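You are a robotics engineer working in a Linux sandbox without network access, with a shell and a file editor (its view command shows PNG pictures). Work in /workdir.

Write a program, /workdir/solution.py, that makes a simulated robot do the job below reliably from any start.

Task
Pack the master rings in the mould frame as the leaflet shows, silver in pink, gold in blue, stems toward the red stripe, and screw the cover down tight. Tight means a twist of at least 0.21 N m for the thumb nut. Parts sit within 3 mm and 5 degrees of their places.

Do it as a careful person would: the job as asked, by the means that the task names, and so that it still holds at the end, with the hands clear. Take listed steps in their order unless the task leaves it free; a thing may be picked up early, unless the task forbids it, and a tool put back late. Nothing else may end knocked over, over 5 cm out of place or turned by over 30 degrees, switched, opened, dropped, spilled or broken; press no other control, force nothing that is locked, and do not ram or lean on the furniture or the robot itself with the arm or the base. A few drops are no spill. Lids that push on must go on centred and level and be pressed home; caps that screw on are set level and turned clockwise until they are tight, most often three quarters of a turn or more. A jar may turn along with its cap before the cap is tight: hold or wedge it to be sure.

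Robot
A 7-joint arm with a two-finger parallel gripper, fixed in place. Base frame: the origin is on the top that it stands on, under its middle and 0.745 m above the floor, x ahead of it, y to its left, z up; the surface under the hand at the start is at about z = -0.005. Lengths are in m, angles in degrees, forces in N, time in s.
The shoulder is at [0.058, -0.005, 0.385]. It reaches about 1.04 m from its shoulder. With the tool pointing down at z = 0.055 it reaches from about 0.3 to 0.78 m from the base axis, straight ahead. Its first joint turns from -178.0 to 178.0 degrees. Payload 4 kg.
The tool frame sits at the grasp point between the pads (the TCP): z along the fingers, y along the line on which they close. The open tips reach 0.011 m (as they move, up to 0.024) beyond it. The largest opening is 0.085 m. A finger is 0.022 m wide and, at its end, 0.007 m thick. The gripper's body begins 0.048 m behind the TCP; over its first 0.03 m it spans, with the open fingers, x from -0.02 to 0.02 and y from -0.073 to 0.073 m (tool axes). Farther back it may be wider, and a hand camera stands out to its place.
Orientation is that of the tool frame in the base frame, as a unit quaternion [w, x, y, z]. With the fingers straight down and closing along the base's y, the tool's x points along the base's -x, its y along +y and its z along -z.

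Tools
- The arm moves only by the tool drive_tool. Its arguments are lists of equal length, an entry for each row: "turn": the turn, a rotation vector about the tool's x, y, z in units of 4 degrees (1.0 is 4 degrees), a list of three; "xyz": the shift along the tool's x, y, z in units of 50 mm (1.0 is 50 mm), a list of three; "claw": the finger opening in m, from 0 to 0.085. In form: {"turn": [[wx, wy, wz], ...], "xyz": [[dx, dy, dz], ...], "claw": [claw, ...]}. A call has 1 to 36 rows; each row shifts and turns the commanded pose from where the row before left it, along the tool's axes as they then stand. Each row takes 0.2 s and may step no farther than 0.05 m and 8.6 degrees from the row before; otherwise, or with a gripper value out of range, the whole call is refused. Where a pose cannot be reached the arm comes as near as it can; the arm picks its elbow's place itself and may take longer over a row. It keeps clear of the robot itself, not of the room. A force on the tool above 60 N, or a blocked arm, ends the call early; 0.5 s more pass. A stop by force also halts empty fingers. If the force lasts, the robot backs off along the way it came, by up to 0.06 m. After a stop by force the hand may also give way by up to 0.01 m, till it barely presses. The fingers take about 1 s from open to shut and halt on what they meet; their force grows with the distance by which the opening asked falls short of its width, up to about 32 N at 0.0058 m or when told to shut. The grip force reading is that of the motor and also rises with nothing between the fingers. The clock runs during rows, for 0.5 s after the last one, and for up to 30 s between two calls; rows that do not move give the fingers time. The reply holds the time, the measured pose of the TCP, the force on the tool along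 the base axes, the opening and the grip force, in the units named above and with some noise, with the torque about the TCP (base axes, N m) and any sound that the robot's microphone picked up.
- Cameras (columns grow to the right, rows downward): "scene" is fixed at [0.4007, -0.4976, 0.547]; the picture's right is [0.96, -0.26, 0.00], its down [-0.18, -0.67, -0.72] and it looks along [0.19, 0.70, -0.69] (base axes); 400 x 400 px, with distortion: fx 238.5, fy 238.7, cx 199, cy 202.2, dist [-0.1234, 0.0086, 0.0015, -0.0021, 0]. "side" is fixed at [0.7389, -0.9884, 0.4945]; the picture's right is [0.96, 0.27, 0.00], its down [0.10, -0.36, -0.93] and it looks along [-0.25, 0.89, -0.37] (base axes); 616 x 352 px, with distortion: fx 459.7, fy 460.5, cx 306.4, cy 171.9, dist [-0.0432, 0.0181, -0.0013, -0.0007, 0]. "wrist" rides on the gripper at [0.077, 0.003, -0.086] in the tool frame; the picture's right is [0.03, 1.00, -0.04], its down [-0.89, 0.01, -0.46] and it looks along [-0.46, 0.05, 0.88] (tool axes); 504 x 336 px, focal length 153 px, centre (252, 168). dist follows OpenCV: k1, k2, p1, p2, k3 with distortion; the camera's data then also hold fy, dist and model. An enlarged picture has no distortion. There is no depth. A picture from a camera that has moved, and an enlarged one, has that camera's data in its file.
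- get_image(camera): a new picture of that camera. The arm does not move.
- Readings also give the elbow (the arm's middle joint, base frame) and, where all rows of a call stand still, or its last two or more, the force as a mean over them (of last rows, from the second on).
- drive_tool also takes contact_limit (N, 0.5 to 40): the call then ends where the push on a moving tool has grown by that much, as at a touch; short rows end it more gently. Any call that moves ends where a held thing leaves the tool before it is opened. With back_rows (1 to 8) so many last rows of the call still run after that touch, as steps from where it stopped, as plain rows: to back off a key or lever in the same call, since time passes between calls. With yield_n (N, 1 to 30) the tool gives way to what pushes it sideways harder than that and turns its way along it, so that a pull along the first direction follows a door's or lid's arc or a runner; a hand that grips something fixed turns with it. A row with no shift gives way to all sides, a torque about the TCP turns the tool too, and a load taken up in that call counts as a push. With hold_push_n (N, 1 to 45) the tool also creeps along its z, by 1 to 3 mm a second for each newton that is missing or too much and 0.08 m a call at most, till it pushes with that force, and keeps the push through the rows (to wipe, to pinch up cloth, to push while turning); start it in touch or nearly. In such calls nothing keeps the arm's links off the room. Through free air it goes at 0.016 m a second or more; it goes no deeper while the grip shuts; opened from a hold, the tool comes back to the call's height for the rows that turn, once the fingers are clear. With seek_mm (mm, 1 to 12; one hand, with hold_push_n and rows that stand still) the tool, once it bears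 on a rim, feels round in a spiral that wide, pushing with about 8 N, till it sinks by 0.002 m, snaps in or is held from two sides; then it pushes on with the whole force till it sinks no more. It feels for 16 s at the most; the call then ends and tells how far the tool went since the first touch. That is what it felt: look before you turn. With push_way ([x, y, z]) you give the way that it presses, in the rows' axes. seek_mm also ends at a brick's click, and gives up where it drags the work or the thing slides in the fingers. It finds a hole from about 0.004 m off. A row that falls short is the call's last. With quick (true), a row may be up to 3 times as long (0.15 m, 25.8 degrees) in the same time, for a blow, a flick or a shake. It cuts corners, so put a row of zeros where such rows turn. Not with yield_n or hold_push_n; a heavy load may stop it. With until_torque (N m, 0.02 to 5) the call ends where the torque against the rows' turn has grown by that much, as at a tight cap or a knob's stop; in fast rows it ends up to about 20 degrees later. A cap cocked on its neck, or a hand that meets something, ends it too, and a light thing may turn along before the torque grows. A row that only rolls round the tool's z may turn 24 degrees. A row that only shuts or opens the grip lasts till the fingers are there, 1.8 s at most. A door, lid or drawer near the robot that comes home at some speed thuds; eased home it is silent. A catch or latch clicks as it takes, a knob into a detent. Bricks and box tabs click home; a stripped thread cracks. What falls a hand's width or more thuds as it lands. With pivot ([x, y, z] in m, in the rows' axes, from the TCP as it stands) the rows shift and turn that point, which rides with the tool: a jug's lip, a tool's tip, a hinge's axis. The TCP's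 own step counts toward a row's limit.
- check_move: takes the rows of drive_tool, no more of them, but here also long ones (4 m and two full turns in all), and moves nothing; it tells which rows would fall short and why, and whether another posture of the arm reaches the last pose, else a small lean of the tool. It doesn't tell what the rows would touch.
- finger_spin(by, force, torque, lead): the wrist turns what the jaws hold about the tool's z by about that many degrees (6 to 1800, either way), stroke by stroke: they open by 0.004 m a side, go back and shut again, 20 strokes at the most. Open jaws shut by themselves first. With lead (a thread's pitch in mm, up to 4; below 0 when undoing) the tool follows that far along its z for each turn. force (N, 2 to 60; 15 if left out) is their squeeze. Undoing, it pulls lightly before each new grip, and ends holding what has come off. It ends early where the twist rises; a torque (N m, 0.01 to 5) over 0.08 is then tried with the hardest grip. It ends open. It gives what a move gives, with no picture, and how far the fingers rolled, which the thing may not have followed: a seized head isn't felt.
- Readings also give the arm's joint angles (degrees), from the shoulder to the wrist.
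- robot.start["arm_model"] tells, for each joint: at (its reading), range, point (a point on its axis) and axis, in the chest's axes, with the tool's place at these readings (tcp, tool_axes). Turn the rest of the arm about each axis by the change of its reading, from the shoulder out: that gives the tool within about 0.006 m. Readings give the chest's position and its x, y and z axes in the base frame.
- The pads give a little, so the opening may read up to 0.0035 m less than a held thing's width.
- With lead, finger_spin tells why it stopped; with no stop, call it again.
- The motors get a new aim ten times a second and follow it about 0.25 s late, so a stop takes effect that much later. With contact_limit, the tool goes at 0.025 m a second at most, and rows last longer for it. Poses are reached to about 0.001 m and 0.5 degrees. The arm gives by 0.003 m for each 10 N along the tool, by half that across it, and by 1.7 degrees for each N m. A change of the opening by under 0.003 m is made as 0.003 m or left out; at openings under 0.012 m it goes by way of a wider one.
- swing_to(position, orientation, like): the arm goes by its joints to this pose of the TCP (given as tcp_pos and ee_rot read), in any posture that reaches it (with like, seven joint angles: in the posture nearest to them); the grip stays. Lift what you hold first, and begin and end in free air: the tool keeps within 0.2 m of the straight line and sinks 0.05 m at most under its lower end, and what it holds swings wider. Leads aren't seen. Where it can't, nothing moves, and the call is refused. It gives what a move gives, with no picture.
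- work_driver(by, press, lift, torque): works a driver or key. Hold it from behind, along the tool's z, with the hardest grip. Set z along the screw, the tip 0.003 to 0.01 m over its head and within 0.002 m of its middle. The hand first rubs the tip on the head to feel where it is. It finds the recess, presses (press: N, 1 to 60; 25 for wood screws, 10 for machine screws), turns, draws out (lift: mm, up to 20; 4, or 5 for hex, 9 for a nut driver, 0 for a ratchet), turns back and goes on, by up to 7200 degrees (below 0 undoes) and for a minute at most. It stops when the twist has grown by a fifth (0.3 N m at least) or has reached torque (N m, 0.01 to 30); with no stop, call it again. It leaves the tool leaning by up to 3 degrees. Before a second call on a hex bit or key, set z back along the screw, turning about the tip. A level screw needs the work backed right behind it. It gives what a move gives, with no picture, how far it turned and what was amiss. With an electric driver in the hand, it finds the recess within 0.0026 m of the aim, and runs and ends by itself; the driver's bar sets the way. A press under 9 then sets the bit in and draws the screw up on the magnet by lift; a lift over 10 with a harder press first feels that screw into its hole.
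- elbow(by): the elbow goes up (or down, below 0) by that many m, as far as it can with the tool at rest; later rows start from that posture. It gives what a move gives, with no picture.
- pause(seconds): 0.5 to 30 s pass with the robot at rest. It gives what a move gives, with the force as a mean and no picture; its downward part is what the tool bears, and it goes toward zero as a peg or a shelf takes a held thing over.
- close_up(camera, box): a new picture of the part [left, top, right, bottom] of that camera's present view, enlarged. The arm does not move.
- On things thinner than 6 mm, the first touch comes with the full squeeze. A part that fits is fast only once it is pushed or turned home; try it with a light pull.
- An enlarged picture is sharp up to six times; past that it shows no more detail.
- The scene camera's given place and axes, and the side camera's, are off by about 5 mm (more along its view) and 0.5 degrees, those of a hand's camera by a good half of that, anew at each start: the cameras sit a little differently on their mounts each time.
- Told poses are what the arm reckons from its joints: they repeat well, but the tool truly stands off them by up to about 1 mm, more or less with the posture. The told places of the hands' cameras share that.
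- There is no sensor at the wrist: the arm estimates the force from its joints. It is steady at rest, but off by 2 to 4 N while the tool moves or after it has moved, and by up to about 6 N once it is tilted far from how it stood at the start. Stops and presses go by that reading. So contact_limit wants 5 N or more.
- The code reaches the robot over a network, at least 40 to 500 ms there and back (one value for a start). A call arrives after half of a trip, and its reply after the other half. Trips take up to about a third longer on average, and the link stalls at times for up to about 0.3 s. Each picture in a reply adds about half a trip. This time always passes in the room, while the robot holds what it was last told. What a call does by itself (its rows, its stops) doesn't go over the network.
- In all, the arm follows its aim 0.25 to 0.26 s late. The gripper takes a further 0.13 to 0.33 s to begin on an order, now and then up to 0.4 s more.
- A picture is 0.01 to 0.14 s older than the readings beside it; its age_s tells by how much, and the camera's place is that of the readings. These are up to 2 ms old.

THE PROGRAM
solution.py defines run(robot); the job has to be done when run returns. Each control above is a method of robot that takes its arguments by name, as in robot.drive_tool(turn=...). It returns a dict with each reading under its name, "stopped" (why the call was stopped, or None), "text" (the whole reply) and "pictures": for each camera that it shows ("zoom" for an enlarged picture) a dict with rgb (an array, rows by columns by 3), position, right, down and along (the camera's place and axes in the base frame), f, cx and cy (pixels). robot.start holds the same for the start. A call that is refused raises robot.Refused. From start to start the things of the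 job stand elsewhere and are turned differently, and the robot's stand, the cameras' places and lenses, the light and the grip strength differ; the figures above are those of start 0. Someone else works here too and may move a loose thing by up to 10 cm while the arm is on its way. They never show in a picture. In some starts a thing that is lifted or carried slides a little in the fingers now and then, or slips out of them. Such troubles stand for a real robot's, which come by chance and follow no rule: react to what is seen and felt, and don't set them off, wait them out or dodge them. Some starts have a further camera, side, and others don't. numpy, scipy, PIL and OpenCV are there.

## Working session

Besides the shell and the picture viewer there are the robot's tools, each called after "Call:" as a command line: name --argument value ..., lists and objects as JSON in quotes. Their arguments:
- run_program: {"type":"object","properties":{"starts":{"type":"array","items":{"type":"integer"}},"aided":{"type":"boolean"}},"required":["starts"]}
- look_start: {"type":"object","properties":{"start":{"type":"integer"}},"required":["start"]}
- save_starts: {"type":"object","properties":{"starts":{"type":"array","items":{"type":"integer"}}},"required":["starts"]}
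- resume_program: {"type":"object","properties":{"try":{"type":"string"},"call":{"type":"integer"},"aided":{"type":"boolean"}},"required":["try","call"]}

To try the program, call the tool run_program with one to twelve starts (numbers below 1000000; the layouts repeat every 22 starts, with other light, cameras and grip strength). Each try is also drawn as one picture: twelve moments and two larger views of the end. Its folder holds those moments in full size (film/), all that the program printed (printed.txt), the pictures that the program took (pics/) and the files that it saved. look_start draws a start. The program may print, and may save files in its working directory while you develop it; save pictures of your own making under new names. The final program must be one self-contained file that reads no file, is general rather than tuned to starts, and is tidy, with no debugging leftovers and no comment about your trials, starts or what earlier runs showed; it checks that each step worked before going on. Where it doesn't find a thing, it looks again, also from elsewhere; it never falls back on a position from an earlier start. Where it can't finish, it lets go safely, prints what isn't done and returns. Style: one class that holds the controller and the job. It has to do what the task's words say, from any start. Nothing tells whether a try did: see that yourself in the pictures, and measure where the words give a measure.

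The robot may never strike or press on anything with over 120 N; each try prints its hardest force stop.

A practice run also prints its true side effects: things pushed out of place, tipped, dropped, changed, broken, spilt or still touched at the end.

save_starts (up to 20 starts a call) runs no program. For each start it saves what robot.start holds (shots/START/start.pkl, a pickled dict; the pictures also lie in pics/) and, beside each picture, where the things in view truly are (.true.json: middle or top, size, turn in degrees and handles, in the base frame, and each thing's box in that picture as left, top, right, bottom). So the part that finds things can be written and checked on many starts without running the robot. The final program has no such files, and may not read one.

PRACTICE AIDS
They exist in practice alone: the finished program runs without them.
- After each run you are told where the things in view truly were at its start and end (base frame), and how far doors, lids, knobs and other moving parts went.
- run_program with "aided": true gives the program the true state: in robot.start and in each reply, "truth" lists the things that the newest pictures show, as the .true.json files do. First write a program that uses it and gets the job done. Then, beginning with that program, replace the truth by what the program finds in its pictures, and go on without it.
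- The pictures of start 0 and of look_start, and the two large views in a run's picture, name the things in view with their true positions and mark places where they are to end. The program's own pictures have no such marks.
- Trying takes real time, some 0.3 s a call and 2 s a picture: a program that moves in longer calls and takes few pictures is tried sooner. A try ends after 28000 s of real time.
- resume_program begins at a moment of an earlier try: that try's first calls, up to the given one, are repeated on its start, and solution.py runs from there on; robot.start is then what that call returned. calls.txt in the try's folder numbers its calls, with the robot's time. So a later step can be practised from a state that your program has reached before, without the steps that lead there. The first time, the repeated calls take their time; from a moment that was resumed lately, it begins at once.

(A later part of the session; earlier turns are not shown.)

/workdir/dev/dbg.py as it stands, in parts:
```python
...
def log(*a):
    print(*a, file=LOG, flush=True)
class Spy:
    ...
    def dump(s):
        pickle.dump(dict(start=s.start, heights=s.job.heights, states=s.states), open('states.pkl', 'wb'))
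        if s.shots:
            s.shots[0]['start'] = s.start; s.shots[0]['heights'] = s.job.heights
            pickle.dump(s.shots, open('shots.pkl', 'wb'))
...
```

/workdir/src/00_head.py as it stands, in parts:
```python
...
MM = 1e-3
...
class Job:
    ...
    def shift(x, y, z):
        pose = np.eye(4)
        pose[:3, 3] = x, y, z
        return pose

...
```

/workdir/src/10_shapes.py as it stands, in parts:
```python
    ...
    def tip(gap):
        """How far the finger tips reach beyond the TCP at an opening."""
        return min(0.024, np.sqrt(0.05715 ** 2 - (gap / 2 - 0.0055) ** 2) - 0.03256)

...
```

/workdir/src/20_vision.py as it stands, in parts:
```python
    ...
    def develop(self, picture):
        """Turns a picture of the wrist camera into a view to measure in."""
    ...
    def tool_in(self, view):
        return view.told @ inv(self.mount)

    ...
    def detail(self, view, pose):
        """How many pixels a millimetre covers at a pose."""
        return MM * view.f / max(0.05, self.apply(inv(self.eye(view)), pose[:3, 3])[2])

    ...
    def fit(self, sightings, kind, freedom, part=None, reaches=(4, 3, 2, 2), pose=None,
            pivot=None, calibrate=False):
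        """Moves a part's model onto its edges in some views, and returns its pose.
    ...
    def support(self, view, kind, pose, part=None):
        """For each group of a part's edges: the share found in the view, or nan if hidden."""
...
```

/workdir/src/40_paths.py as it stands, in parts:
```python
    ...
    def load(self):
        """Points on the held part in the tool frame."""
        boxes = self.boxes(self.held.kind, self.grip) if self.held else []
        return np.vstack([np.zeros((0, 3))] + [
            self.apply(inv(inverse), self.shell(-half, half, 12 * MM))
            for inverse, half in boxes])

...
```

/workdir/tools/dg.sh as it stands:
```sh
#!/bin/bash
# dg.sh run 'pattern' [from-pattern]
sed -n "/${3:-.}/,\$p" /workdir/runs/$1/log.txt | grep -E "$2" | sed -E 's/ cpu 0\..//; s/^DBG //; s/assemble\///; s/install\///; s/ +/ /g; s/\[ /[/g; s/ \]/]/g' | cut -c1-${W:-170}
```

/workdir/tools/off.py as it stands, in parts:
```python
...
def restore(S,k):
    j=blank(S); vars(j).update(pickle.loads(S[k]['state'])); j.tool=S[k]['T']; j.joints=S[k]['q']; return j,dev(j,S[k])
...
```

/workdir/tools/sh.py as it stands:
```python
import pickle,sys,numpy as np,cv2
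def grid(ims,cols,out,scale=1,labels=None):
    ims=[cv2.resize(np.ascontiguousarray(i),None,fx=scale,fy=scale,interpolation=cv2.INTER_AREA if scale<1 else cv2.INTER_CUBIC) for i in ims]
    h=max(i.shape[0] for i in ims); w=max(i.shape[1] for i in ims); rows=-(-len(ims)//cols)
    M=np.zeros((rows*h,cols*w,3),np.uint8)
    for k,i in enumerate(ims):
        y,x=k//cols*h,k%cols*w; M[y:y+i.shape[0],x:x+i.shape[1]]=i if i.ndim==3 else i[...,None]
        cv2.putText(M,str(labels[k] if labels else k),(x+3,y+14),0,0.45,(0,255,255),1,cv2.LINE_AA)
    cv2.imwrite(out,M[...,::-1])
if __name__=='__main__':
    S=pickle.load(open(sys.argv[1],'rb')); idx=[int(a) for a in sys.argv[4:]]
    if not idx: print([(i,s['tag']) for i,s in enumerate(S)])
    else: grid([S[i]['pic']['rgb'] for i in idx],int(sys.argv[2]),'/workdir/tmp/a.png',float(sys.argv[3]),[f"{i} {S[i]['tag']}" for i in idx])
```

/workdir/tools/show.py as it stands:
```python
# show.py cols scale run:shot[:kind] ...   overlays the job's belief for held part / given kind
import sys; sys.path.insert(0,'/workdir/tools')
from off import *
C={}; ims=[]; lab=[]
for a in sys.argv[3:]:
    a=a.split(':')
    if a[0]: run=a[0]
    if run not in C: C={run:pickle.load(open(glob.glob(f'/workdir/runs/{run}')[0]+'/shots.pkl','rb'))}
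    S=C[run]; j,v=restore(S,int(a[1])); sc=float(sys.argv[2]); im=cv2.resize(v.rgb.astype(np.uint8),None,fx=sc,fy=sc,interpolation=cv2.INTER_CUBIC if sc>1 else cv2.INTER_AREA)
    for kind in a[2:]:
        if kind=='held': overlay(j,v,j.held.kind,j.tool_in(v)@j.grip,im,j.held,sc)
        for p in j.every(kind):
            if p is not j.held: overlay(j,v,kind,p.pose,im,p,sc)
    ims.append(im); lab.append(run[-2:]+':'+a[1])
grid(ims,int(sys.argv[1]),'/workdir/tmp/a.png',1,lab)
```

```bash
cd /workdir && cat tools/off.py; wc -l runs/019_start22/log.txt; grep -c shot runs/019_start22/log.txt; tail -3 runs/019_start22/log.txt | cut -c1-200; W=150 tools/dg.sh 019_start22 'DBG (grip|lowered|seated|probe|choose_hold|TROUBLE)' | head -100
```

```text
import sys,glob,pickle,time; sys.path.insert(0,'/workdir/tools')
import numpy as np, cv2
from sh import grid
np.set_printoptions(suppress=True,precision=3,linewidth=180)
ns={}; exec(compile(''.join(open(f).read() for f in sorted(glob.glob('/workdir/src/[0-8]*.py'))),'sol','exec'),ns); globals().update({k:v for k,v in ns.items() if not k.startswith('__')})
def blank(S):
    return Job(SimpleNamespace(start=S[0]['start']))
def restore(S,k):
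    j=blank(S); vars(j).update(pickle.loads(S[k]['state'])); j.tool=S[k]['T']; j.joints=S[k]['q']; return j,dev(j,S[k])
def mapim(H,T,sc=2):
    im=cv2.applyColorMap(((H+.04)*700).clip(0,255).astype(np.uint8),cv2.COLORMAP_JET)[...,::-1].copy(); im[H<-.5]=255
    im=cv2.resize(im[::-1,::-1],None,fx=sc,fy=sc,interpolation=cv2.INTER_NEAREST)
    Q=lambda x,y:(int((1.2-y)*100*sc*16),int((1.3-x)*100*sc*16))
    for t in T:
        a=np.radians(t['yaw']); R=np.array([[np.cos(a),-np.sin(a)],[np.sin(a),np.cos(a)]])
        cv2.polylines(im,[np.array([Q(*(np.array(t['centre'][:2])+R@(np.array(t['size'][:2])/2*s))) for s in ((1,1),(1,-1),(-1,-1),(-1,1))])],True,(0,0,0),1,cv2.LINE_AA,4)
    return im
def dev(j,s):
    j.gap=s['gap']; return j.develop(s['pic'])
def overlay(j,v,kind,pose,im=None,part=None,sc=1):
    if im is None: im=cv2.resize(v.rgb.astype(np.uint8),None,fx=sc,fy=sc,interpolation=cv2.INTER_CUBIC)
    m=j.match_edges(v,kind,pose,j.blockers(v,part),3)
    for u,s,d in zip(j.project(v,j.apply(pose,m.model*j.unit)),m.seen,m.miss):
        if abs(u).max()<2000: cv2.circle(im,tuple((((u+.5)*sc-.5)*16).astype(int)),9,((0,255,0) if d<1.3 else (255,0,0)) if s else (0,0,255),-1,cv2.LINE_AA,4)
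    return im
NAME={'base':'mould clamp base','frame':'double mould frame','cover':'cover plate','bed':'rubber bed','pad':'rubber pad','ring':'master ring','pin':'guide pin','nut':'thumb nut','block':'pin block'}
def truths(S):
    out=[]
    for t in S[0]['start']['truth']+[t for s in S for t in s['truth']]:
        if not any(o['name']==t['name'] and np.allclose(o['centre'],t['centre'],atol=.004) for o in out): out.append(t)
    return out
def txy(t):
    c=np.array(t['centre'][:2])
    if t['name']=='master ring': a=np.radians(t['yaw']); c=c+np.array([-np.sin(a),np.cos(a)])*t['size'][1]*.279
    return c
1435 runs/019_start22/log.txt
267
#1109 t1777.8 assemble/tighten/rest 0 {'seconds': 0.5} [ 293.6 -190.7   60.5] q [-33  45   9 135 -81   7 101] F [1.2, 0.1, -1.4] M [0.33, 0.03, -0.06] gap 27.2 36.4 
#1110 t1779.2 assemble/tighten/set_claw 2  [ 293.6 -190.7   60.5] q [-33  45   9 135 -81   7 101] F [0.9, -0.5, -1.6] M [0.14, 0.12, 0.01] gap 35.3 0.0 
#1111 t1780.7 assemble/tighten 5  [ 293.1 -190.9   95.5] q [-22  40  25 135 -64  18  84] F [1.1, 0.0, -0.8] M [0.02, 0.21, -0.04] gap 35.6 0.1 
probe 1.02
choose_hold pin yaw 0 tilt 5
grip pin [0.66 0.17 0.09] [0.24 -0.05 -0.] [0.93 nan]
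grip pin [0.04 0.06 -0.02] [0.24 0.16 0.] [0.93 nan]
lowered pin [0. 0.33 -0.14] [0.07 -0.01 0.02] [0. 0. 0.]
seated pin [0.07 0.03 0.06] [0. 0. -0.] True
choose_hold pin yaw 0 tilt 0
grip pin [0.39 0.36 0.05] [0.12 -0.25 0.] [1. 0.4]
grip pin [0.36 0.33 0.08] [0.38 0.06 0.] [0.85 0.44]
lowered pin [-0.34 -0.13 -0.62] [0.03 0.11 -0.08] [0. 0. 0.]
seated pin [0.15 0.17 -0.08] [0. 0. -0.] True
choose_hold frame yaw -90 tilt -25
grip frame [0.46 0.17 -0.69] [-0.04 -0.22 0.09] [0.94 0.79 0.86 0.9]
grip frame [0.03 0.09 0.01] [-0.03 -0.12 -0.07] [0.94 0.81 0.87 0.95]
lowered frame [-0.29 -0.35 -0.41] [-0.04 -0.27 -0.03] [0. 0. 0.]
seated frame [0.26 0.75 -0.29] [0. 0. 0.1] True
choose_hold bed NONE
choose_hold bed yaw 98 tilt -10 cpu 2.2
choose_hold bed yaw 90 tilt -5
choose_hold bed yaw 90 tilt -5
grip bed [0.5 -0.04 0.5] [0.04 -0.06 -0.5] [0.75 1. 0.64]
grip bed [-0.46 -0.15 0.37] [0.02 0.37 -0.08] [0.75 1. 0.72]
lowered bed [-0.73 0.23 -9.97] [0.1 0.05 -0.07] [0. 0. 0.]
probe -0.54
probe bed -0.0005350337492713575
seated bed [0.41 0.36 0.55] [0. 0. -0.17] True
choose_hold bed yaw 90 tilt 0
grip bed [0.61 0.08 0.73] [0. 0.96 -0.24] [0.3 1. 0.75]
grip bed [0.73 0.17 0.68] [0.01 1.03 -0.09] [0.55 1. 0.64]
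lowered bed [0.8 -0.03 -9.7] [0. 0.19 -0.07] [0. 0. 0.]
probe -0.39
probe bed -0.0003898624479634488
seated bed [-0.26 -1.36 1.11] [0. 0. -0.13] True
choose_hold ring yaw -90 tilt 0
grip ring [0.24 0.26 0.05] [0. -0.04 0.12] [0.53 1.]
grip ring [-0.14 0.02 0.02] [0.03 0.14 0.33] [0.42 1.]
lowered ring [0.17 0.19 -4.23] [0.14 0.04 -0.19] [0. 0. 0.]
seated ring [-0.04 -0.32 0.59] [0. 0. 14.4] True
choose_hold ring yaw -90 tilt 0
grip ring [1.44 0.25 0.36] [0.02 0.24 -0.21] [0.45 0.83]
grip ring [0.1 0.18 0.15] [0. 0.02 0.13] [0.8 1.]
lowered ring [-0.14 0.22 -4.78] [-0.11 0.05 -0.12] [0. 0. 0.]
seated ring [-1.25 0.64 3.35] [0. 0. 3.18] True
choose_hold pad yaw -90 tilt 0
grip pad [0.44 0.17 -0.39] [0.01 -0.07 -0.32] [1.]
grip pad [0.22 -0.02 0.17] [0.03 -0.16 -0.02] [0.98]
lowered pad [0.14 0.13 -2.66] [-0.07 -0.19 0.06] [0. 0. 0.]
probe -0.30
probe pad -0.0002999284929328938
seated pad [-0.26 -0.16 1.86] [0. 0. 0.38] True
choose_hold pad NONE
choose_hold pad yaw 180 tilt 25
choose_hold pad yaw -90 tilt 0
grip pad [0.52 0.16 0.16] [-0. -0.26 -0.03] [0.9]
grip pad [0.02 0.21 -0.18] [0.03 0.3 -0.33] [0.65]
lowered pad [-0.46 -0.16 -2.91] [0.03 0.04 0.17] [0. 0. 0.]
probe -0.64
probe pad -0.0006389271994202278
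seated pad [0.71 -0.45 0.88] [0. 0. 0.09] True
choose_hold cover yaw 75 tilt 0
grip cover [-0.52 0.04 -0.67] [0.17 -0.05 -0.01] [1. 0.94]
grip cover [0.26 0.03 0.96] [-0.11 0.63 2.77] [1. 1.]
lowered cover [-0.33 0.49 -0.78] [-0.01 -0.13 -0.08] [0. 0. 0.]
seated cover [0.24 -0.34 0.05] [0. 0. -0.01] True
choose_hold nut yaw 0 tilt 0
choose_hold nut yaw 0 tilt 0
grip nut [0.8 0.25 -0.22] [-0.03 0.15 0.] [1. 1.]
grip nut [-0.01 -0.04 -0.04] [0.03 0.42 0.] [0.91 1.]
lowered nut [1.09 -0.38 -0.81] [0.22 -0.27 -0.09] [0. 0. 0.]
seated nut [0.38 0.67 0.12] [0. 0. 0.] True
choose_hold nut yaw 0 tilt 0
grip nut [0.62 0.27 -0.58] [0.15 -0.35 -0.] [1. 1.]
grip nut [-0.02 0.03 0.02] [-0. 0.54 0.] [0.97 0.96]
lowered nut [0.8 -0.04 -0.26] [-0.1 0.15 -0.27] [0. 0. 0.]
seated nut [0.81 0.21 -0.1] [0. 0. -0.] True
```

View /workdir/runs/019_start22/film.png

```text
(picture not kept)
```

```bash
cd /workdir && cat tmp/body.py; wc -l runs/020_start22/log.txt; sed -E 's/ +/ /g' runs/020_start22/log.txt | grep -v DBG | sed -E 's/^(#[0-9]+) t[0-9.]+ ([a-z_\/]*) ([0-9]+) (\{[^}]*\})? ?\[[^]]*\] q \[.* (-?[0-9]+)\] F \[[^]]*, ([-0-9.]+)\] M \[[^]]*, ([-0-9.]+)\] gap ([0-9.]+) ([0-9.]+)(.*)/\3 q7=\5 Fz\6 Mz\7 g\8 \9\10;/' | cut -c1-70 | tr '\n' ' ' | cut -c1-5000
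```

```text
def body(j):
    def roll(d, n=1, **k):
        j.note(j.robot.drive_tool(turn=[[0, 0, d / 4]] * n, xyz=[[0, 0, 0]] * n, claw=[j.claw] * n, **k))
    def go(xy, z):
        j.move(j.above(j.tool, 0.06))
        T = j.shift(*xy, z) @ j.attitude(j.bearing(np.r_[xy, 0] - SHOULDER), 0, 130)
        j.swing(j.posture(j.above(T, 0.05))); j.move(j.above(T, .015)); j.settle(j.above(T, .012)); j.move(T)
    j.set_claw(0.04)
    go(np.array([0.2937, -0.1906]), 0.059)
    for stroke in range(2):
        j.set_claw(0)
        for i in range(17):
            roll(15)
            if abs(j.reply['moment'][2]) > 0.55: break
        j.rest(); j.set_claw(0.036)
        if i < 16: break
        roll(-15, 17)
    log('TRUTH', [t for t in j.robot.get_image(camera='wrist')['truth'] if 'nut' in t['name'] or 'base' in t['name']])
    go(np.array([0.3723, -0.068]), 0.0615)
    j.note(j.robot.finger_spin(by=1800, torque=0.3, lead=1.2)); log(j.reply['text'].splitlines()[-3:])
    j.set_claw(0)
    for i in range(8): roll(3)
    j.rest(); j.set_claw(0.036)
    log('TRUTH', [t for t in j.robot.get_image(camera='wrist')['truth'] if 'nut' in t['name'] or 'base' in t['name']])
    j.move(j.above(j.tool, 0.06))
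78 runs/020_start22/log.txt
2 q7=101 Fz-1.7 Mz0.03 g40.3 0.1#11110; #1112 t1782.0 3 [ 294.2 -190.8 121. ] q [-16 36 32 135 -55 23 77] F [- 0 q7=128 Fz1.4 Mz0.06 g40.3 0.0#11130; 0 q7=128 Fz1.5 Mz0.07 g40.3 0.0#11140; #1115 t1787.8 2 [ 294.2 -190.4 73.8] q [-39 42 0 134 3 4 127] F [-0.1, 4 q7=127 Fz0.0 Mz-0.01 g40.3 0.0#11160; 4 q7=127 Fz1.2 Mz0.05 g40.3 0.0#11170; 4 q7=127 Fz1.0 Mz0.05 g40.3 0.2#11180; 4 q7=127 Fz0.5 Mz0.01 g40.3 0.1#11190; #1120 t1794.0 1 [ 293.4 -191.5 59. ] q [-39 45 0 134 4 0 126] F [0.9,  2 q7=126 Fz0.0 Mz0.21 g28.1 37.1#11210; #1122 t1796.3 1 [ 293.3 -191.1 58.9] q [-39 45 0 134 -3 0 118] F [0.5, #1123 t1797.1 1 [ 293.4 -190.9 59. ] q [-39 45 1 134 -9 1 110] F [-0.6 #1124 t1797.9 1 [ 293.4 -190.9 58.9] q [-39 45 1 134 -16 1 102] F [-1. #1125 t1798.7 1 [ 293.7 -190.5 59.1] q [-38 45 1 134 -23 1 94] F [-1.7 #1126 t1799.4 1 [ 293.2 -190.7 59. ] q [-39 45 1 134 -30 1 85] F [-1.8 #1127 t1800.3 1 [ 293.9 -190.7 59.1] q [-39 45 1 134 -36 1 77] F [-0.2 #1128 t1801.1 1 [ 293.2 -190.6 59. ] q [-38 45 2 134 -44 1 69] F [-1.3 #1129 t1801.8 1 [ 294. -190.8 58.9] q [-39 45 0 135 -50 0 61] F [1.9,  #1130 t1803.3 1 [ 293.6 -190.6 59. ] q [-39 45 1 135 -57 0 52] F [2.1, #1131 t1804.3 1 [ 294.1 -191.3 59.4] q [-38 45 2 134 -64 1 44] F [0.9, #1132 t1805.8 1 [ 294.1 -192. 59.8] q [-38 45 2 135 -71 1 36] F [0.3,  #1133 t1806.6 1 [ 293.4 -190.1 59.7] q [-40 45 0 135 -78 0 28] F [1.2, #1134 t1807.4 1 [ 293.6 -190.1 59.5] q [-34 45 7 135 -84 5 19] F [2.3, #1135 t1809.1 1 [ 293.3 -190.6 59.6] q [-32 45 10 135 -88 7 9] F [2.2, #1136 t1809.9 1 [ 293.2 -190.5 59.8] q [-25 46 20 135 -89 14 -6] F [-0 #1137 t1810.8 1 [ 293.8 -190. 59.9] q [-22 47 24 135 -88 17 -21] F [0. #1138 t1811.6 1 [ 293.5 -190.2 59.8] q [-22 47 24 135 -88 17 -38] F [- 0 q7=-38 Fz0.1 Mz0.14 g28.1 36.8#11390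; 2 q7=-38 Fz0.1 Mz0.0 g36.0 0.1#11400; #1141 t1818.7 17 [ 293.4 -191.7 59.6] q [-40 45 0 134 -16 0 147] F [-0 2 q7=147 Fz1.1 Mz0.16 g27.5 37.0#11420; #1143 t1820.8 1 [ 293.2 -191.2 59.5] q [-39 45 1 134 -23 1 138] F [-0. #1144 t1821.7 1 [ 293.1 -191.2 59.7] q [-39 45 1 134 -29 1 130] F [-2. #1145 t1822.5 1 [ 293. -191. 59.5] q [-39 45 1 134 -36 1 121] F [-1.9, #1146 t1823.3 1 [ 293.5 -190.6 59.2] q [-38 45 1 134 -42 1 113] F [-1. #1147 t1824.2 1 [ 293.8 -190.6 59.1] q [-39 45 1 134 -49 1 104] F [0.5 #1148 t1825.1 1 [ 292.7 -190.7 59.1] q [-39 45 0 135 -56 0 97] F [-2.5 #1149 t1825.9 1 [ 293.8 -190.8 59. ] q [-38 45 2 134 -62 2 88] F [0.8, #1150 t1826.7 1 [ 294.2 -191. 58.9] q [-36 45 4 134 -69 3 79] F [-0.6, #1151 t1827.5 1 [ 294.7 -191.4 59. ] q [-36 45 4 134 -80 3 76] F [1.3, #1152 t1828.2 1 [ 294.5 -191.5 59.3] q [-32 45 9 135 -88 6 68] F [1.3, #1153 t1829.1 1 [ 294. -191.3 59.5] q [-26 46 18 135 -87 13 52] F [0.1 #1154 t1829.9 1 [ 293.7 -191.8 59.7] q [-20 47 27 135 -88 20 38] F [-1 #1155 t1830.7 1 [ 293.5 -191.3 59.8] q [-20 47 27 135 -88 20 23] F [-0 #1156 t1831.6 1 [ 293.3 -191.2 59.7] q [-19 48 28 135 -88 20 8] F [-0. #1157 t1832.4 1 [ 293. -191.2 59.5] q [-19 48 28 135 -88 20 -7] F [-1. #1158 t1833.2 1 [ 293.1 -190.9 59.5] q [-19 48 28 135 -88 20 -22] F [- #1159 t1834.1 1 [ 293.6 -190.4 59.6] q [-19 48 28 136 -90 21 -35] F [- 0 q7=-35 Fz-0.8 Mz0.24 g28.1 36.6#11600; 2 q7=-36 Fz-1.0 Mz0.01 g36.0 0.2#11610; #1162 t1842.0 17 [ 294. -190.9 59.8] q [-38 45 1 134 -46 1 176] F [-0. #1163 shot 0  TRUTH [{'name': 'mould clamp base', 'centre': [0.332, -0.129, 0.021],  #1164 t1843.1 2 [ 293.8 -191.3 120.1] q [-30 34 13 134 -30 14 160] F [ 0 q7=133 Fz0.9 Mz0.09 g36.0 0.0#11650; 0 q7=133 Fz0.8 Mz0.1 g36.0 0.0#11660; #1167 t1847.3 2 [372.8 -67.5 76.2] q [-11 42 1 131 -3 7 132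] F [-0.2,  4 q7=133 Fz-0.7 Mz0.07 g36.0 0.1#11680; 4 q7=132 Fz-1.5 Mz0.03 g36.0 0.1#11690; 4 q7=132 Fz0.0 Mz0.1 g36.0 0.1#11700; #1171 t1852.2 1 [372.1 -67.9 61. ] q [-12 45 0 131 -1 4 132] F [0.4, 0 #1172 t1914.2 0 {'by': 1800, 'torque': 0.3, 'lead': 1.2} [372.5 -67.6  ['fingers rolled: 811.0', 'strokes: 6', 'stopped: the twist at the wri 2 q7=-17 Fz1.4 Mz-0.04 g27.2 36.3#11730; #1174 t1916.5 1 [372.6 -67.4 59. ] q [ 2 46 20 131 -71 15 -19] F [-0.5 #1175 t1917.3 1 [372.6 -67.4 59. ] q [ 2 46 20 131 -72 16 -21] F [-0.7 #1176 t1918.1 1 [372.6 -67.5 59. ] q [ 3 46 21 131 -73 16 -23] F [-0.3 #1177 t1918.9 1 [372.7 -67.3 59. ] q [ 3 47 22 131 -74 16 -26] F [-0.4 #1178 t1919.7 1 [372.8 -67.1 59. ] q [ 4 47 23 131 -74 17 -29] F [-1.1 #1179 t1920.5 1 [372.7 -67.4 59. ] q [ 4 47 23 131 -74 17 -31] F [-1.1 #1180 t1921.3 1 [372.8 -67.4 59. ] q [ 5 47 24 131 -74 18 -34] F [-0.8 #1181 t1922.0 1 [373. -67.2 59. ] q [ 5 47 25 131 -75 19 -37] F [-0.5, 0 q7=-37 Fz-2.2 Mz0.15 g28.1 35.9#11820; 2 q7=-37 Fz-2.2 Mz0.09 g36.0 0.1#11830; #1184 shot 1  TRUTH [{'name': 'mould clamp base', 'centre': [0.332, -0.129, 0.021],  #1185 t1925.8 3 [372.5 -67.9 119.7] q [ 15 39 39 131 -56 29 -54] F [0. 
```

```bash
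cd /workdir && cat > tools/mz.py <<'E'
import re,sys
out=[]
for l in open('/workdir/runs/'+sys.argv[1]+'/log.txt'):
    m=re.match(r'#(\d+) t\S+ (\S*) .*F \[(.*?)\] M \[(.*?)\] gap (\S+) (\S+)(.*)',l)
    if m and int(sys.argv[2])<=int(m[1])<=int(sys.argv[3]) and float(m[6])>5:
        out.append(('|' if 'claw' in m[2] else '')+m[4].split(', ')[2]+('!' if m[7].strip() else ''))
print(' '.join(out))
E
python3 tools/mz.py 020_start22 1111 1190; grep -A1 "^#1172" runs/020_start22/log.txt | cut -c1-600; grep TRUTH runs/020_start22/log.txt | cut -c1-900 | tail -1; grep "DBG stroke" runs/019_start22/log.txt | head -3 | cut -c1-100; grep -i "twist\|torque a" runs/019_start22/log.txt | cut -c1-330 | head
```

```text
|0.21 0.05 0.44 0.17 0.47 0.13 0.37 0.17 0.4 0.08 0.4 -0.06 0.43 0.14 0.36 0.21 0.51 0.18 0.14 |0.16 0.28 0.53 0.15 0.48 0.2 0.29 0.17 0.4 0.14 0.28 0.11 0.29 0.24 0.35 0.16 0.33 0.25 0.24 |-0.04 0.35 0.43 0.56 0.38 0.41 0.36 0.26 0.19 0.15
#1172 t1914.2  0 {'by': 1800, 'torque': 0.3, 'lead': 1.2} [372.5 -67.6  59. ] q [  2  46  20 131 -70  15 -17] F [0.0, -0.8, -0.2] M [0.12, 0.07, 0.05] gap 42.5 0.1 the twist at the wrist rose to the torque asked for
['fingers rolled: 811.0', 'strokes: 6', 'stopped: the twist at the wrist rose to the torque asked for']
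TRUTH [{'name': 'mould clamp base', 'centre': [0.332, -0.129, 0.021], 'size': [0.177, 0.116, 0.052], 'yaw': 57.0, 'tilt': 0, 'foot_top_z': [-0.005, 0.047]}, {'name': 'thumb nut', 'centre': [0.372, -0.068, 0.037], 'size': [0.027, 0.027, 0.014], 'yaw': 76.0, 'tilt': 0, 'foot_top_z': [0.03, 0.044]}, {'name': 'thumb nut', 'centre': [0.293, -0.191, 0.037], 'size': [0.027, 0.027, 0.014], 'yaw': 63.0, 'tilt': 0, 'foot_top_z': [0.03, 0.044]}]
DBG stroke   None
DBG stroke   None
DBG stroke   None
```

```bash
cd /workdir && grep -E "shot|DBG (sight|grip|seated)" runs/019_start22/log.txt | grep -B1 -E "DBG (grip ring|seated (ring|bed)|sight ring)" | grep -v "^--" | sed -E 's/ cpu.*//; s/assemble\///; s/ +/ /g' | cut -c1-130 | tail -42; grep -E "shot|DBG (grip)" runs/019_start27/log.txt | grep -B1 "grip ring" | grep shot | cut -c1-20 | tr '\n' ' ';  grep -E "shot|DBG (grip)" runs/019_start29/log.txt | grep -B1 "grip ring" | grep shot | cut -c1-20| tr '\n' ' '
```

```text
#231 shot 82 take_stock/gather/inspect/sight/look
DBG sight ring None r0.03 [499.05 90.62 20.01] -91.3 [1. 1.]
#237 shot 83 take_stock/gather/inspect/sight/look
DBG sight ring None r0.02 [500.85 90.83 19.63] -91.1 [1. 1.]
#239 shot 84 take_stock/gather/inspect/sight/look
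DBG sight ring None r0.03 [500.41 29.41 20.05] -96.8 [1. 1.]
#241 shot 85 take_stock/gather/inspect/sight/look
DBG sight ring None r0.02 [499.32 28.62 20.53] -96.2 [1. 1.]
DBG sight bed pink r0.02 [ 315.82 -153.7 19.84] 57.2 [1. 1. 1.]
DBG seated bed [0.41 0.36 0.55] [ 0. 0. -0.17] True
DBG sight bed blue r0.02 [ 349.24 -103.41 19.48] 57.2 [1. 1. 1.]
DBG seated bed [-0.26 -1.36 1.11] [ 0. 0. -0.13] True
#658 shot 199 install/fetch/pick/close_in/sight/look
DBG sight ring silver r0.015 [499.55 29.08 21.51] -96.6 [1. 1.]
#660 shot 200 install/fetch/pick/close_in/sight/look
DBG sight ring silver r0.015 [500.04 29.4 22.32] -96.5 [1. 1.]
#668 shot 201 install/place/check_grip/look
DBG grip ring [0.24 0.26 0.05] [ 0. -0.04 0.12] [0.53 1. ]
#677 shot 204 install/place/check_grip/look
DBG grip ring [-0.14 0.02 0.02] [0.03 0.14 0.33] [0.42 1. ]
#695 shot 205 install/inspect/sight/look
DBG sight ring silver r0.01 [ 306.8 -147.75 19.15] 57.5 [ 1. nan]
#697 shot 206 install/inspect/sight/look
DBG sight ring silver r0.02 [ 307.02 -148.15 19.15] 59.1 [ 1. nan]
DBG seated ring [-0.04 -0.32 0.59] [ 0. 0. 14.4] True
#704 shot 207 install/fetch/pick/close_in/sight/look
DBG sight ring gold r0.015 [499.01 91.09 21.26] -91.3 [1. 1.]
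#706 shot 208 install/fetch/pick/close_in/sight/look
DBG sight ring gold r0.015 [500.2 91.44 21.26] -90.9 [0.8 1. ]
#717 shot 209 install/place/check_grip/look
DBG grip ring [1.44 0.25 0.36] [ 0.02 0.24 -0.21] [0.45 0.83]
#729 shot 212 install/place/check_grip/look
DBG grip ring [0.1 0.18 0.15] [0. 0.02 0.13] [0.8 1. ]
#741 shot 213 install/inspect/sight/look
DBG sight ring gold r0.01 [340.17 -97.55 20.51] 61.9 [0.75 nan]
#743 shot 214 install/inspect/sight/look
DBG sight ring gold r0.02 [341.48 -96.74 20.55] 61.9 [0.62 nan]
DBG seated ring [-1.25 0.64 3.35] [0. 0. 3.18] True
#498 shot 134 assemb #510 shot 139 assemb #519 shot 144 assemb #533 shot 150 assemb #551 shot 156 assemb #487 shot 135 assemb #496 shot 138 assemb #551 shot 148 assemb #563 shot 151 assemb 
```

```bash
cd /workdir && python3 tools/show.py 3 1 019_start22:204:held :209:held :212:held :205 :213 :214 && echo ok
```

```text
ok
```

View /workdir/tmp/a.png

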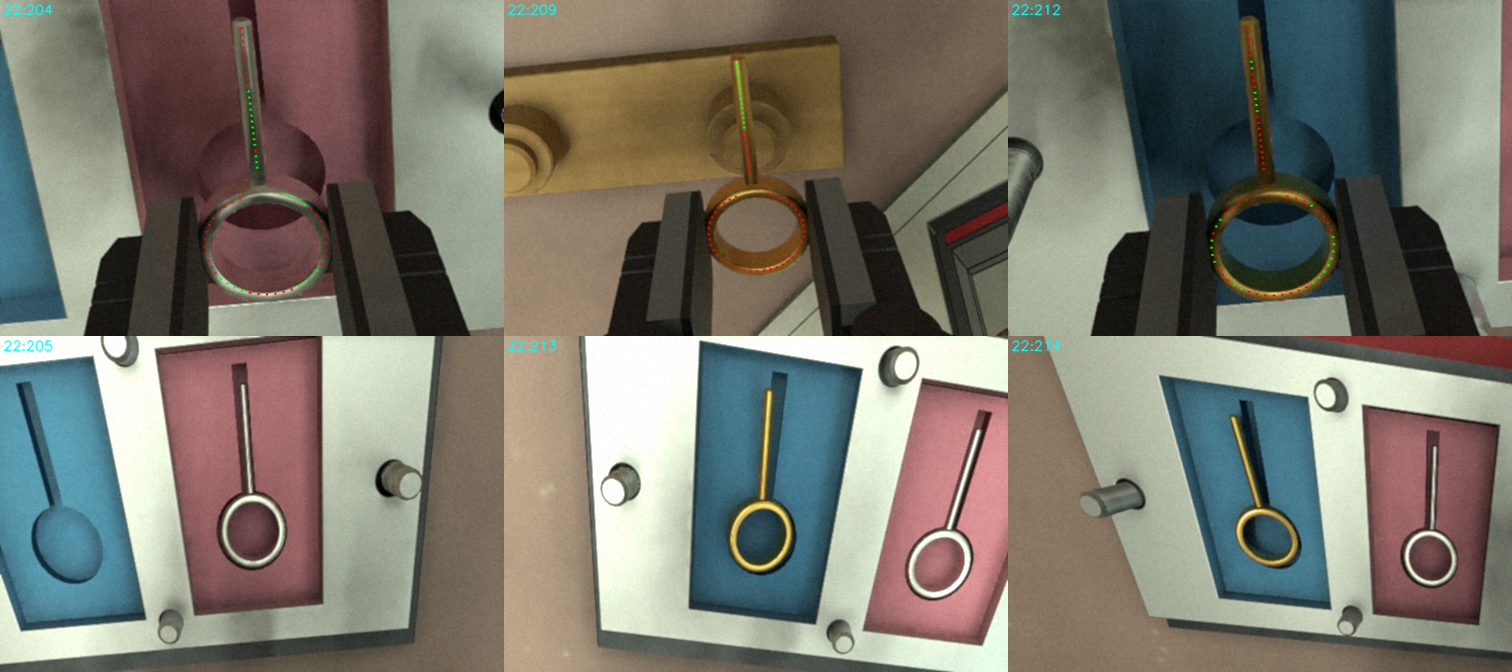

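```bash
cd /workdir && sed -n '/^#717 /,/^#741 /p' runs/019_start22/log.txt | sed -E 's/ cpu.*//; s/assemble\/install\///; s/ +/ /g; s/q \[[^]]*\]//' | cut -c1-150; cat > tmp/t2.py <<'E'
import sys; sys.path.insert(0,'/workdir/tools')
from off import *
S=pickle.load(open('/workdir/runs/019_start22/shots.pkl','rb'))
for k in (204,205,212,213,216,220,222,230,233,236,240):
    print(k,S[k]['who'][-30:],[(t['name'][-4:],t['centre'],t['yaw'],t['tilt']) for t in S[k]['truth'] if t['name'] in ('master ring','rubber bed','rubber pad') and t['centre'][0]>.33 and t['centre'][1]<-.05 and t['centre'][0]<.4])
E
python3 tmp/t2.py; python3 tools/show.py 2 1.5 019_start22:210:bed :211:bed:held
```

```text
#717 shot 209 place/check_grip/look
DBG grip ring [1.44 0.25 0.36] [ 0.02 0.24 -0.21] [0.45 0.83]
#718 t942.9 place/close_in/travel 2 [499.4 91.5 96.2]  F [0.8, 0.6, -0.6] M [-0.13, 0.07, -0.04] gap 21.2 36.3 
#719 t948.4 place/close_in/travel/swing 0 [435.2 38.3 115.4]  F [0.2, 1.0, -0.6] M [-0.19, 0.01, -0.05] gap 21.2 37.2 
#720 t953.7 place/close_in/travel/swing 0 [365.2 -6.2 134.2]  F [0.7, 1.8, 0.6] M [-0.12, 0.14, 0.05] gap 21.2 37.1 
#721 t954.8 place/close_in/travel/swing/rest 0 {'seconds': 0.5} [365.1 -6.2 134.1]  F [0.3, 1.7, 0.6] M [-0.15, 0.09, 0.03] gap 21.2 36.8 
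#722 t955.8 place/close_in/travel 2 [365.1 -6.2 134.1]  F [0.2, 1.6, 0.2] M [-0.14, 0.06, 0.05] gap 21.2 36.5 
#723 shot 210 place/close_in/sight/look
DBG sight bed blue r0.015 [ 350.17 -103.29 20.61] 57.7 [1. 1. 1.]
#724 t957.0 place/close_in/travel 2 [365.1 -6.2 134.1]  F [0.2, 1.6, 0.4] M [-0.15, 0.06, 0.04] gap 21.2 36.8 
#725 t958.6 place/close_in/travel/swing 0 [340.5 -97.2 95.9]  F [0.8, 0.6, 0.7] M [-0.02, 0.14, 0.08] gap 21.2 37.2 
#726 t959.7 place/close_in/travel/swing/rest 0 {'seconds': 0.5} [340.8 -97. 96.2]  F [0.7, 0.6, 0.6] M [0.0, 0.14, 0.08] gap 21.2 36.6 
#727 t960.9 place/close_in/travel 3 [340.5 -97.1 61.4]  F [1.0, -0.1, 1.3] M [0.02, 0.17, 0.0] gap 21.2 36.7 
#728 shot 211 place/close_in/sight/look
DBG sight bed blue r0.015 [ 350.29 -104.02 20.59] 59.2 [0.69 1. 0.93]
DBG measure bed [ 349.28 -103.16 20.51] 63.3 like 1.00
DBG close_in bed True [ 349.87 -103.24 20.51] 69.1
#729 shot 212 place/check_grip/look
DBG grip ring [0.1 0.18 0.15] [0. 0.02 0.13] [0.8 1. ]
#730 t962.6 place/settle 4 [343.8 -97.5 47.6]  F [1.1, 0.0, 1.3] M [0.09, 0.12, -0.02] gap 21.2 36.6 
#731 t964.0 place/settle 4 [343.1 -96.4 47.8]  F [0.1, -0.1, 1.5] M [0.14, -0.03, -0.05] gap 21.2 36.7 
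#732 t965.3 place/settle 4 [342.8 -96.9 47.3]  F [1.2, 0.0, 1.4] M [0.05, 0.1, 0.02] gap 21.2 37.0 
#733 t966.7 place/settle 4 [342.4 -97. 47.8]  F [-0.1, -0.1, 0.8] M [0.07, -0.1, -0.04] gap 21.2 36.3 
#734 t968.2 place/feel 5 {'contact_limit': 7} [342.2 -97.1 45.2]  F [-0.3, -0.4, 1.0] M [0.12, -0.15, -0.04] gap 21.2 36.5 stopped in row 4: the force
DBG lowered ring [-0.14 0.22 -4.78] [-0.11 0.05 -0.12] [0. 0. 0.]
#735 t969.5 place/release/set_claw 2 [342.3 -97.1 45.2]  F [0.2, -0.6, 0.7] M [0.18, -0.04, -0.06] gap 25.2 0.0 
#736 t971.1 place/release 5 [342.3 -97.3 80.4]  F [-0.5, 0.5, -0.6] M [0.07, -0.07, -0.05] gap 25.2 0.1 
#737 t973.6 inspect/travel 2 [342.4 -97.1 94.8]  F [0.5, -1.1, 0.0] M [0.24, 0.0, -0.07] gap 25.2 0.0 
#738 t975.8 inspect/travel/swing 0 [280.2 -74.5 157.3]  F [1.4, 0.7, 0.6] M [-0.07, 0.15, -0.05] gap 25.2 0.1 
#739 t976.9 inspect/travel/swing/rest 0 {'seconds': 0.5} [279.8 -74.4 156.2]  F [1.2, 0.3, 1.0] M [-0.04, 0.15, -0.08] gap 25.2 0.0 
#740 t977.8 inspect/travel 2 [279.9 -74.3 156.2]  F [1.1, 0.5, 1.5] M [-0.04, 0.07, -0.07] gap 25.2 0.0 
#741 shot 213 inspect/sight/look
204 /install/place/check_grip/look [(' bed', [0.35, -0.104, 0.013], 57.0, 0)]
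205 ble/install/inspect/sight/look [(' bed', [0.35, -0.104, 0.013], 57.0, 0)]
212 /install/place/check_grip/look [(' bed', [0.35, -0.104, 0.013], 57.0, 0), ('ring', [0.351, -0.104, 0.038], 57.0, 0)]
213 ble/install/inspect/sight/look [(' bed', [0.35, -0.103, 0.013], 57.0, 0), ('ring', [0.352, -0.104, 0.021], 63.0, 19)]
216 fetch/pick/close_in/sight/look [(' bed', [0.35, -0.103, 0.013], 57.0, 0), ('ring', [0.352, -0.104, 0.021], 63.0, 19)]
220 /install/place/check_grip/look [(' bed', [0.35, -0.103, 0.013], 57.0, 0), ('ring', [0.352, -0.104, 0.021], 63.0, 19)]
222 ble/install/inspect/sight/look [(' bed', [0.35, -0.103, 0.013], 57.0, 0), ('ring', [0.352, -0.104, 0.021], 63.0, 19)]
230 /install/place/check_grip/look [(' bed', [0.35, -0.103, 0.013], 57.0, 0), ('ring', [0.352, -0.104, 0.021], 63.0, 19), (' pad', [0.349, -0.104, 0.043], -123.0, 4)]
233 fetch/pick/close_in/sight/look [(' bed', [0.349, -0.103, 0.013], 57.0, 0), ('ring', [0.352, -0.104, 0.016], 58.0, 0), (' pad', [0.349, -0.103, 0.022], -123.0, 0)]
236 tall/place/close_in/sight/look [(' bed', [0.349, -0.103, 0.013], 57.0, 0), ('ring', [0.352, -0.104, 0.016], 58.0, 0), (' pad', [0.349, -0.103, 0.022], -123.0, 0)]
240 ble/install/inspect/sight/look [(' bed', [0.349, -0.103, 0.013], 57.0, 0), ('ring', [0.352, -0.104, 0.016], 58.0, 0), (' pad', [0.349, -0.103, 0.022], -123.0, 0)]
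```

View /workdir/tmp/a.png

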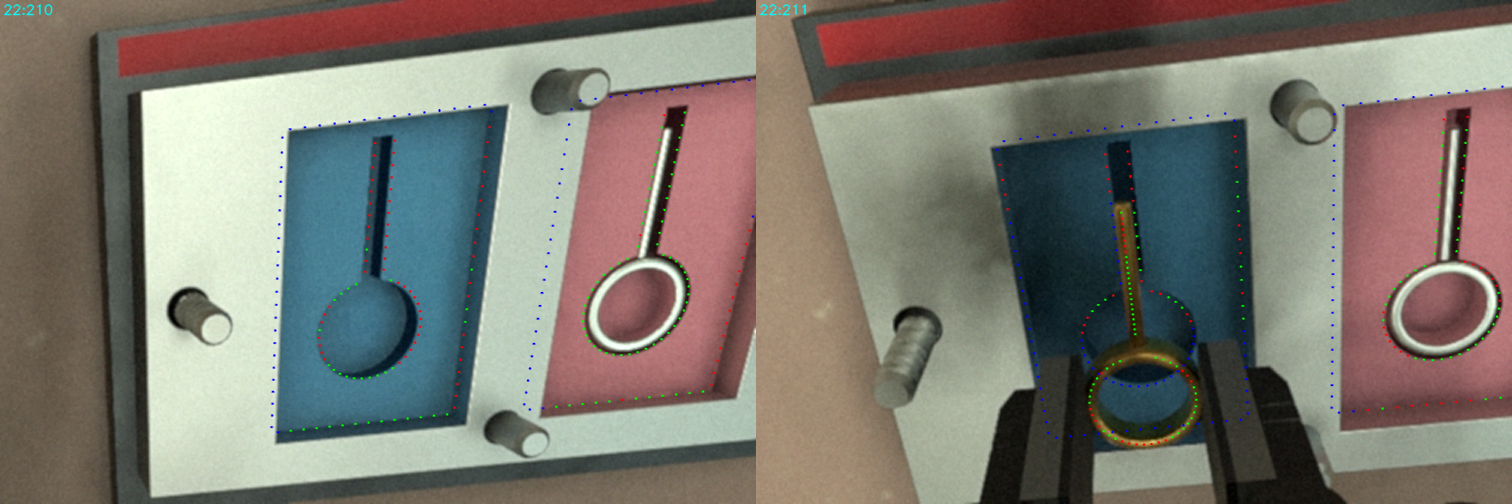

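```bash
cd /workdir && python3 tools/show.py 4 0.75 019_start27:134:held :139:held :144:held :150:held 019_start29:135:held :138:held :148:held :151:held 019_start22:201:held && cat > tmp/t3.py <<'E'
import sys; sys.path.insert(0,'/workdir/tools')
from off import *
D=[]
for run,ks in (('019_start22',(201,204,209,212,205,206,213,214,210)),('019_start27',(134,139,144,150,156)),('019_start29',(135,138,148,151))):
    S=pickle.load(open(f'/workdir/runs/{run}/shots.pkl','rb'))
    D+=[(run[-2:],k,[dict(S[k],start=S[0]['start'])]) for k in ks]
pickle.dump(D,open('/workdir/data/ringshots.pkl','wb'))
E
python3 tmp/t3.py
```

```text
(no output)
```

View /workdir/tmp/a.png

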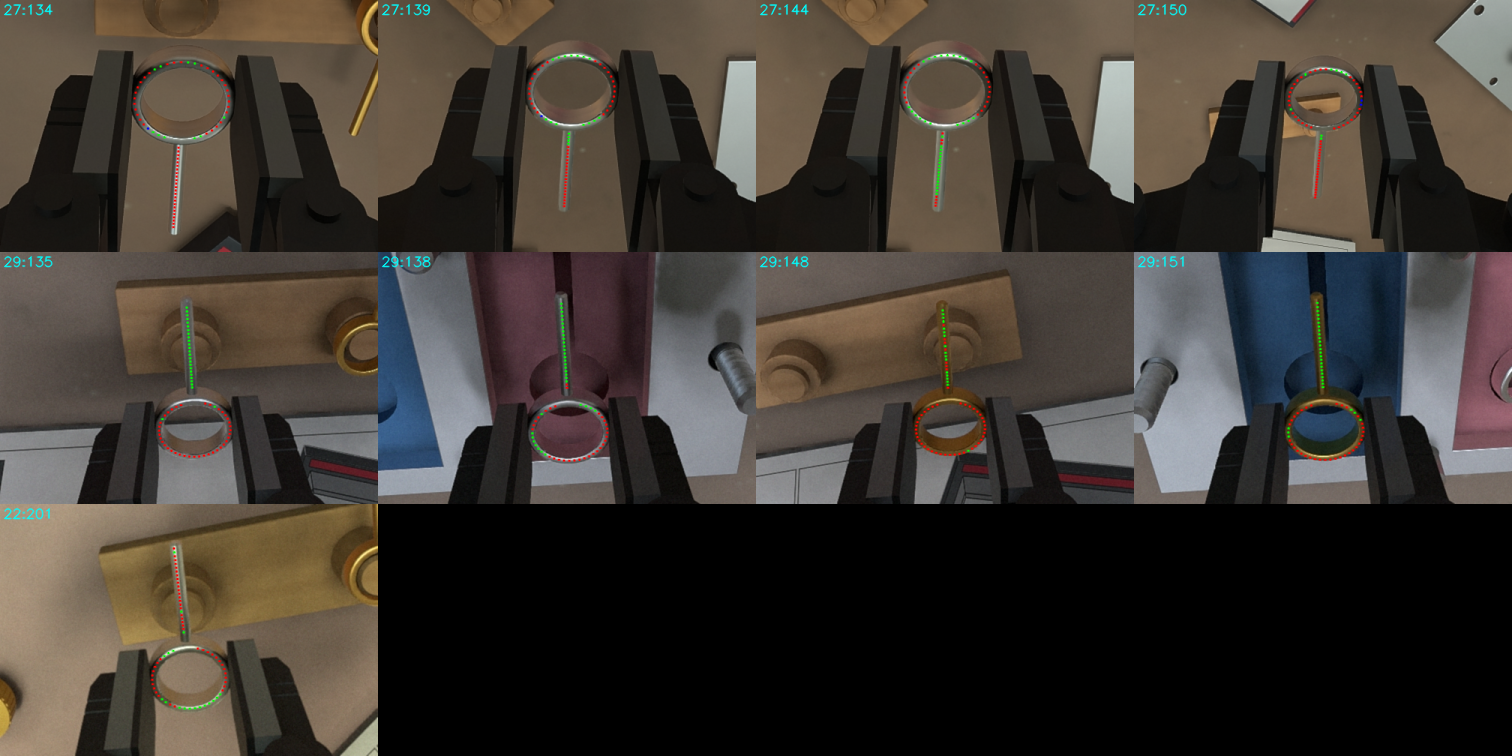

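```bash
cd /workdir && cat > tmp/t4.py <<'E'
import sys; sys.path.insert(0,'/workdir/tools')
from off import *
np.set_printoptions(precision=1)
D=pickle.load(open('/workdir/data/ringshots.pkl','rb'))
def ortho(T):
    T=T.copy(); T[:3,:3]=Rotation.from_matrix(T[:3,:3]).as_matrix(); return T
def shrink(j,pic,s):
    p=dict(pic); p['rgb']=cv2.resize(np.asarray(pic['rgb']),None,fx=s,fy=s,interpolation=cv2.INTER_AREA); p['f']*=s; p['cx']*=s; p['cy']*=s
    return j.develop(p)
for run,k,S in D:
    j,v=restore(S,0)
    if j.held is None or 'check' not in S[0]['who']: continue
    j.grip=ortho(j.grip); tool=j.tool_in(v); out=[]
    for s in (1,0.5):
        w=shrink(j,S[0]['pic'],s)
        for dx in (0,2.5,-2.5):
            pinch=tool@j.shift(0,0,j.tip(j.gap)-.002); d=j.detail(w,tool@j.grip)
            p0=tool@j.shift(dx*MM,0,0)@j.grip
            p=j.fit([(w,p0)],'ring',(3,.5,.5,.3,1,1),j.held,[max(2,round(r*d)) for r in (3,2,1,.7)],pivot=pinch)
            e=(inv(tool)@p)[:3,3]-j.grip[:3,3]
            out.append(f"{e[0]*1e3:4.1f},{e[1]*1e3:4.1f} {j.support(w,'ring',p,j.held)}")
    print(run,k,round(j.detail(v,tool@j.grip),1),' | '.join(out))
E
python3 tmp/t4.py
```

```text
22 201 5.2  0.3, 0.2 [0.5 1. ] |  0.3, 0.2 [0.5 1. ] |  0.3, 0.2 [0.5 1. ] |  0.3, 0.3 [0.4 1. ] |  0.3, 0.3 [0.4 1. ] |  0.3, 0.3 [0.4 1. ]
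22 204 6.4 -0.3,-0.0 [0.4 1. ] | -0.3, 0.0 [0.4 1. ] | -0.4, 0.0 [0.4 1. ] | -0.2, 0.0 [0.5 0.9] | -0.2, 0.0 [0.5 0.9] | -0.2, 0.1 [0.4 1. ]
22 209 5.0  1.7, 0.5 [0.5 0.9] |  1.8, 0.5 [0.4 0.9] | -3.7, 0.2 [0.3 0.9] |  1.8, 0.3 [0.4 0.8] |  2.0, 0.2 [0.4 0.8] | -3.8, 0.0 [0.3 0.8]
22 212 6.5 -0.1, 0.2 [0.8 1. ] |  0.0, 0.2 [0.8 1. ] | -0.1, 0.2 [0.8 1. ] |  0.2, 0.2 [0.8 1. ] |  0.2, 0.2 [0.8 1. ] |  0.2, 0.2 [0.8 1. ]
27 134 6.6  0.3, 0.2 [0.5 1. ] |  1.4, 0.2 [0.6 1. ] |  0.0, 0.4 [0.5 1. ] |  0.0, 0.3 [0.5 1. ] |  1.2, 0.1 [0.3 1. ] | -0.1, 0.3 [0.5 1. ]
27 139 6.0 -0.1, 0.5 [0.8 1. ] | -0.1, 0.5 [0.8 1. ] | -0.2, 0.4 [0.8 1. ] |  0.1, 0.3 [0.6 1. ] |  0.1, 0.3 [0.6 1. ] |  0.0, 0.3 [0.6 1. ]
27 144 6.0 -0.2, 0.3 [0.8 1. ] | -0.3, 0.2 [0.8 1. ] | -0.3, 0.2 [0.8 1. ] | -0.1, 0.2 [0.7 1. ] | -0.0, 0.2 [0.8 1. ] | -0.1, 0.2 [0.7 1. ]
27 150 5.1  0.4,-0.4 [0.5 0.9] |  0.6,-0.5 [0.5 0.9] | -3.6,-0.6 [0.6 0.8] |  0.4,-0.5 [0.2 0.9] |  0.5,-0.5 [0.2 0.9] | -3.8,-0.5 [0.5 0.8]
27 156 5.1  0.4,-0.5 [0.4 1. ] |  0.5,-0.5 [0.4 1. ] | -3.5,-0.7 [0.6 0.8] |  0.4,-0.6 [0.3 0.9] |  0.4,-0.5 [0.3 0.9] | -3.6,-0.5 [0.5 0.8]
29 135 5.0  0.8,-0.0 [0.2 1. ] |  0.9, 0.1 [0.2 1. ] |  0.3, 0.2 [0.3 1. ] |  0.4, 0.1 [0.2 1. ] |  0.6, 0.1 [0.2 1. ] | -0.4,-0.0 [0.2 1. ]
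29 138 5.2  0.0,-0.4 [0.6 1. ] |  0.0,-0.4 [0.6 1. ] | -0.0,-0.4 [0.6 1. ] |  0.3,-0.3 [0.5 1. ] |  0.4,-0.3 [0.5 1. ] |  0.3,-0.3 [0.6 1. ]
29 148 4.8 -2.4,-0.0 [0.4 0.8] |  3.4, 0.1 [0.6 0.8] | -2.5,-0.1 [0.4 0.7] |  0.9,-0.1 [0.1 1. ] |  3.4, 0.1 [0.6 0.8] | -2.5,-0.1 [0.4 0.8]
29 151 5.2  0.3,-0.3 [0.8 1. ] |  0.4,-0.3 [0.8 1. ] |  0.3,-0.3 [0.8 1. ] |  0.7,-0.2 [0.7 1. ] |  0.8,-0.2 [0.7 1. ] |  0.6,-0.2 [0.7 1. ]
```

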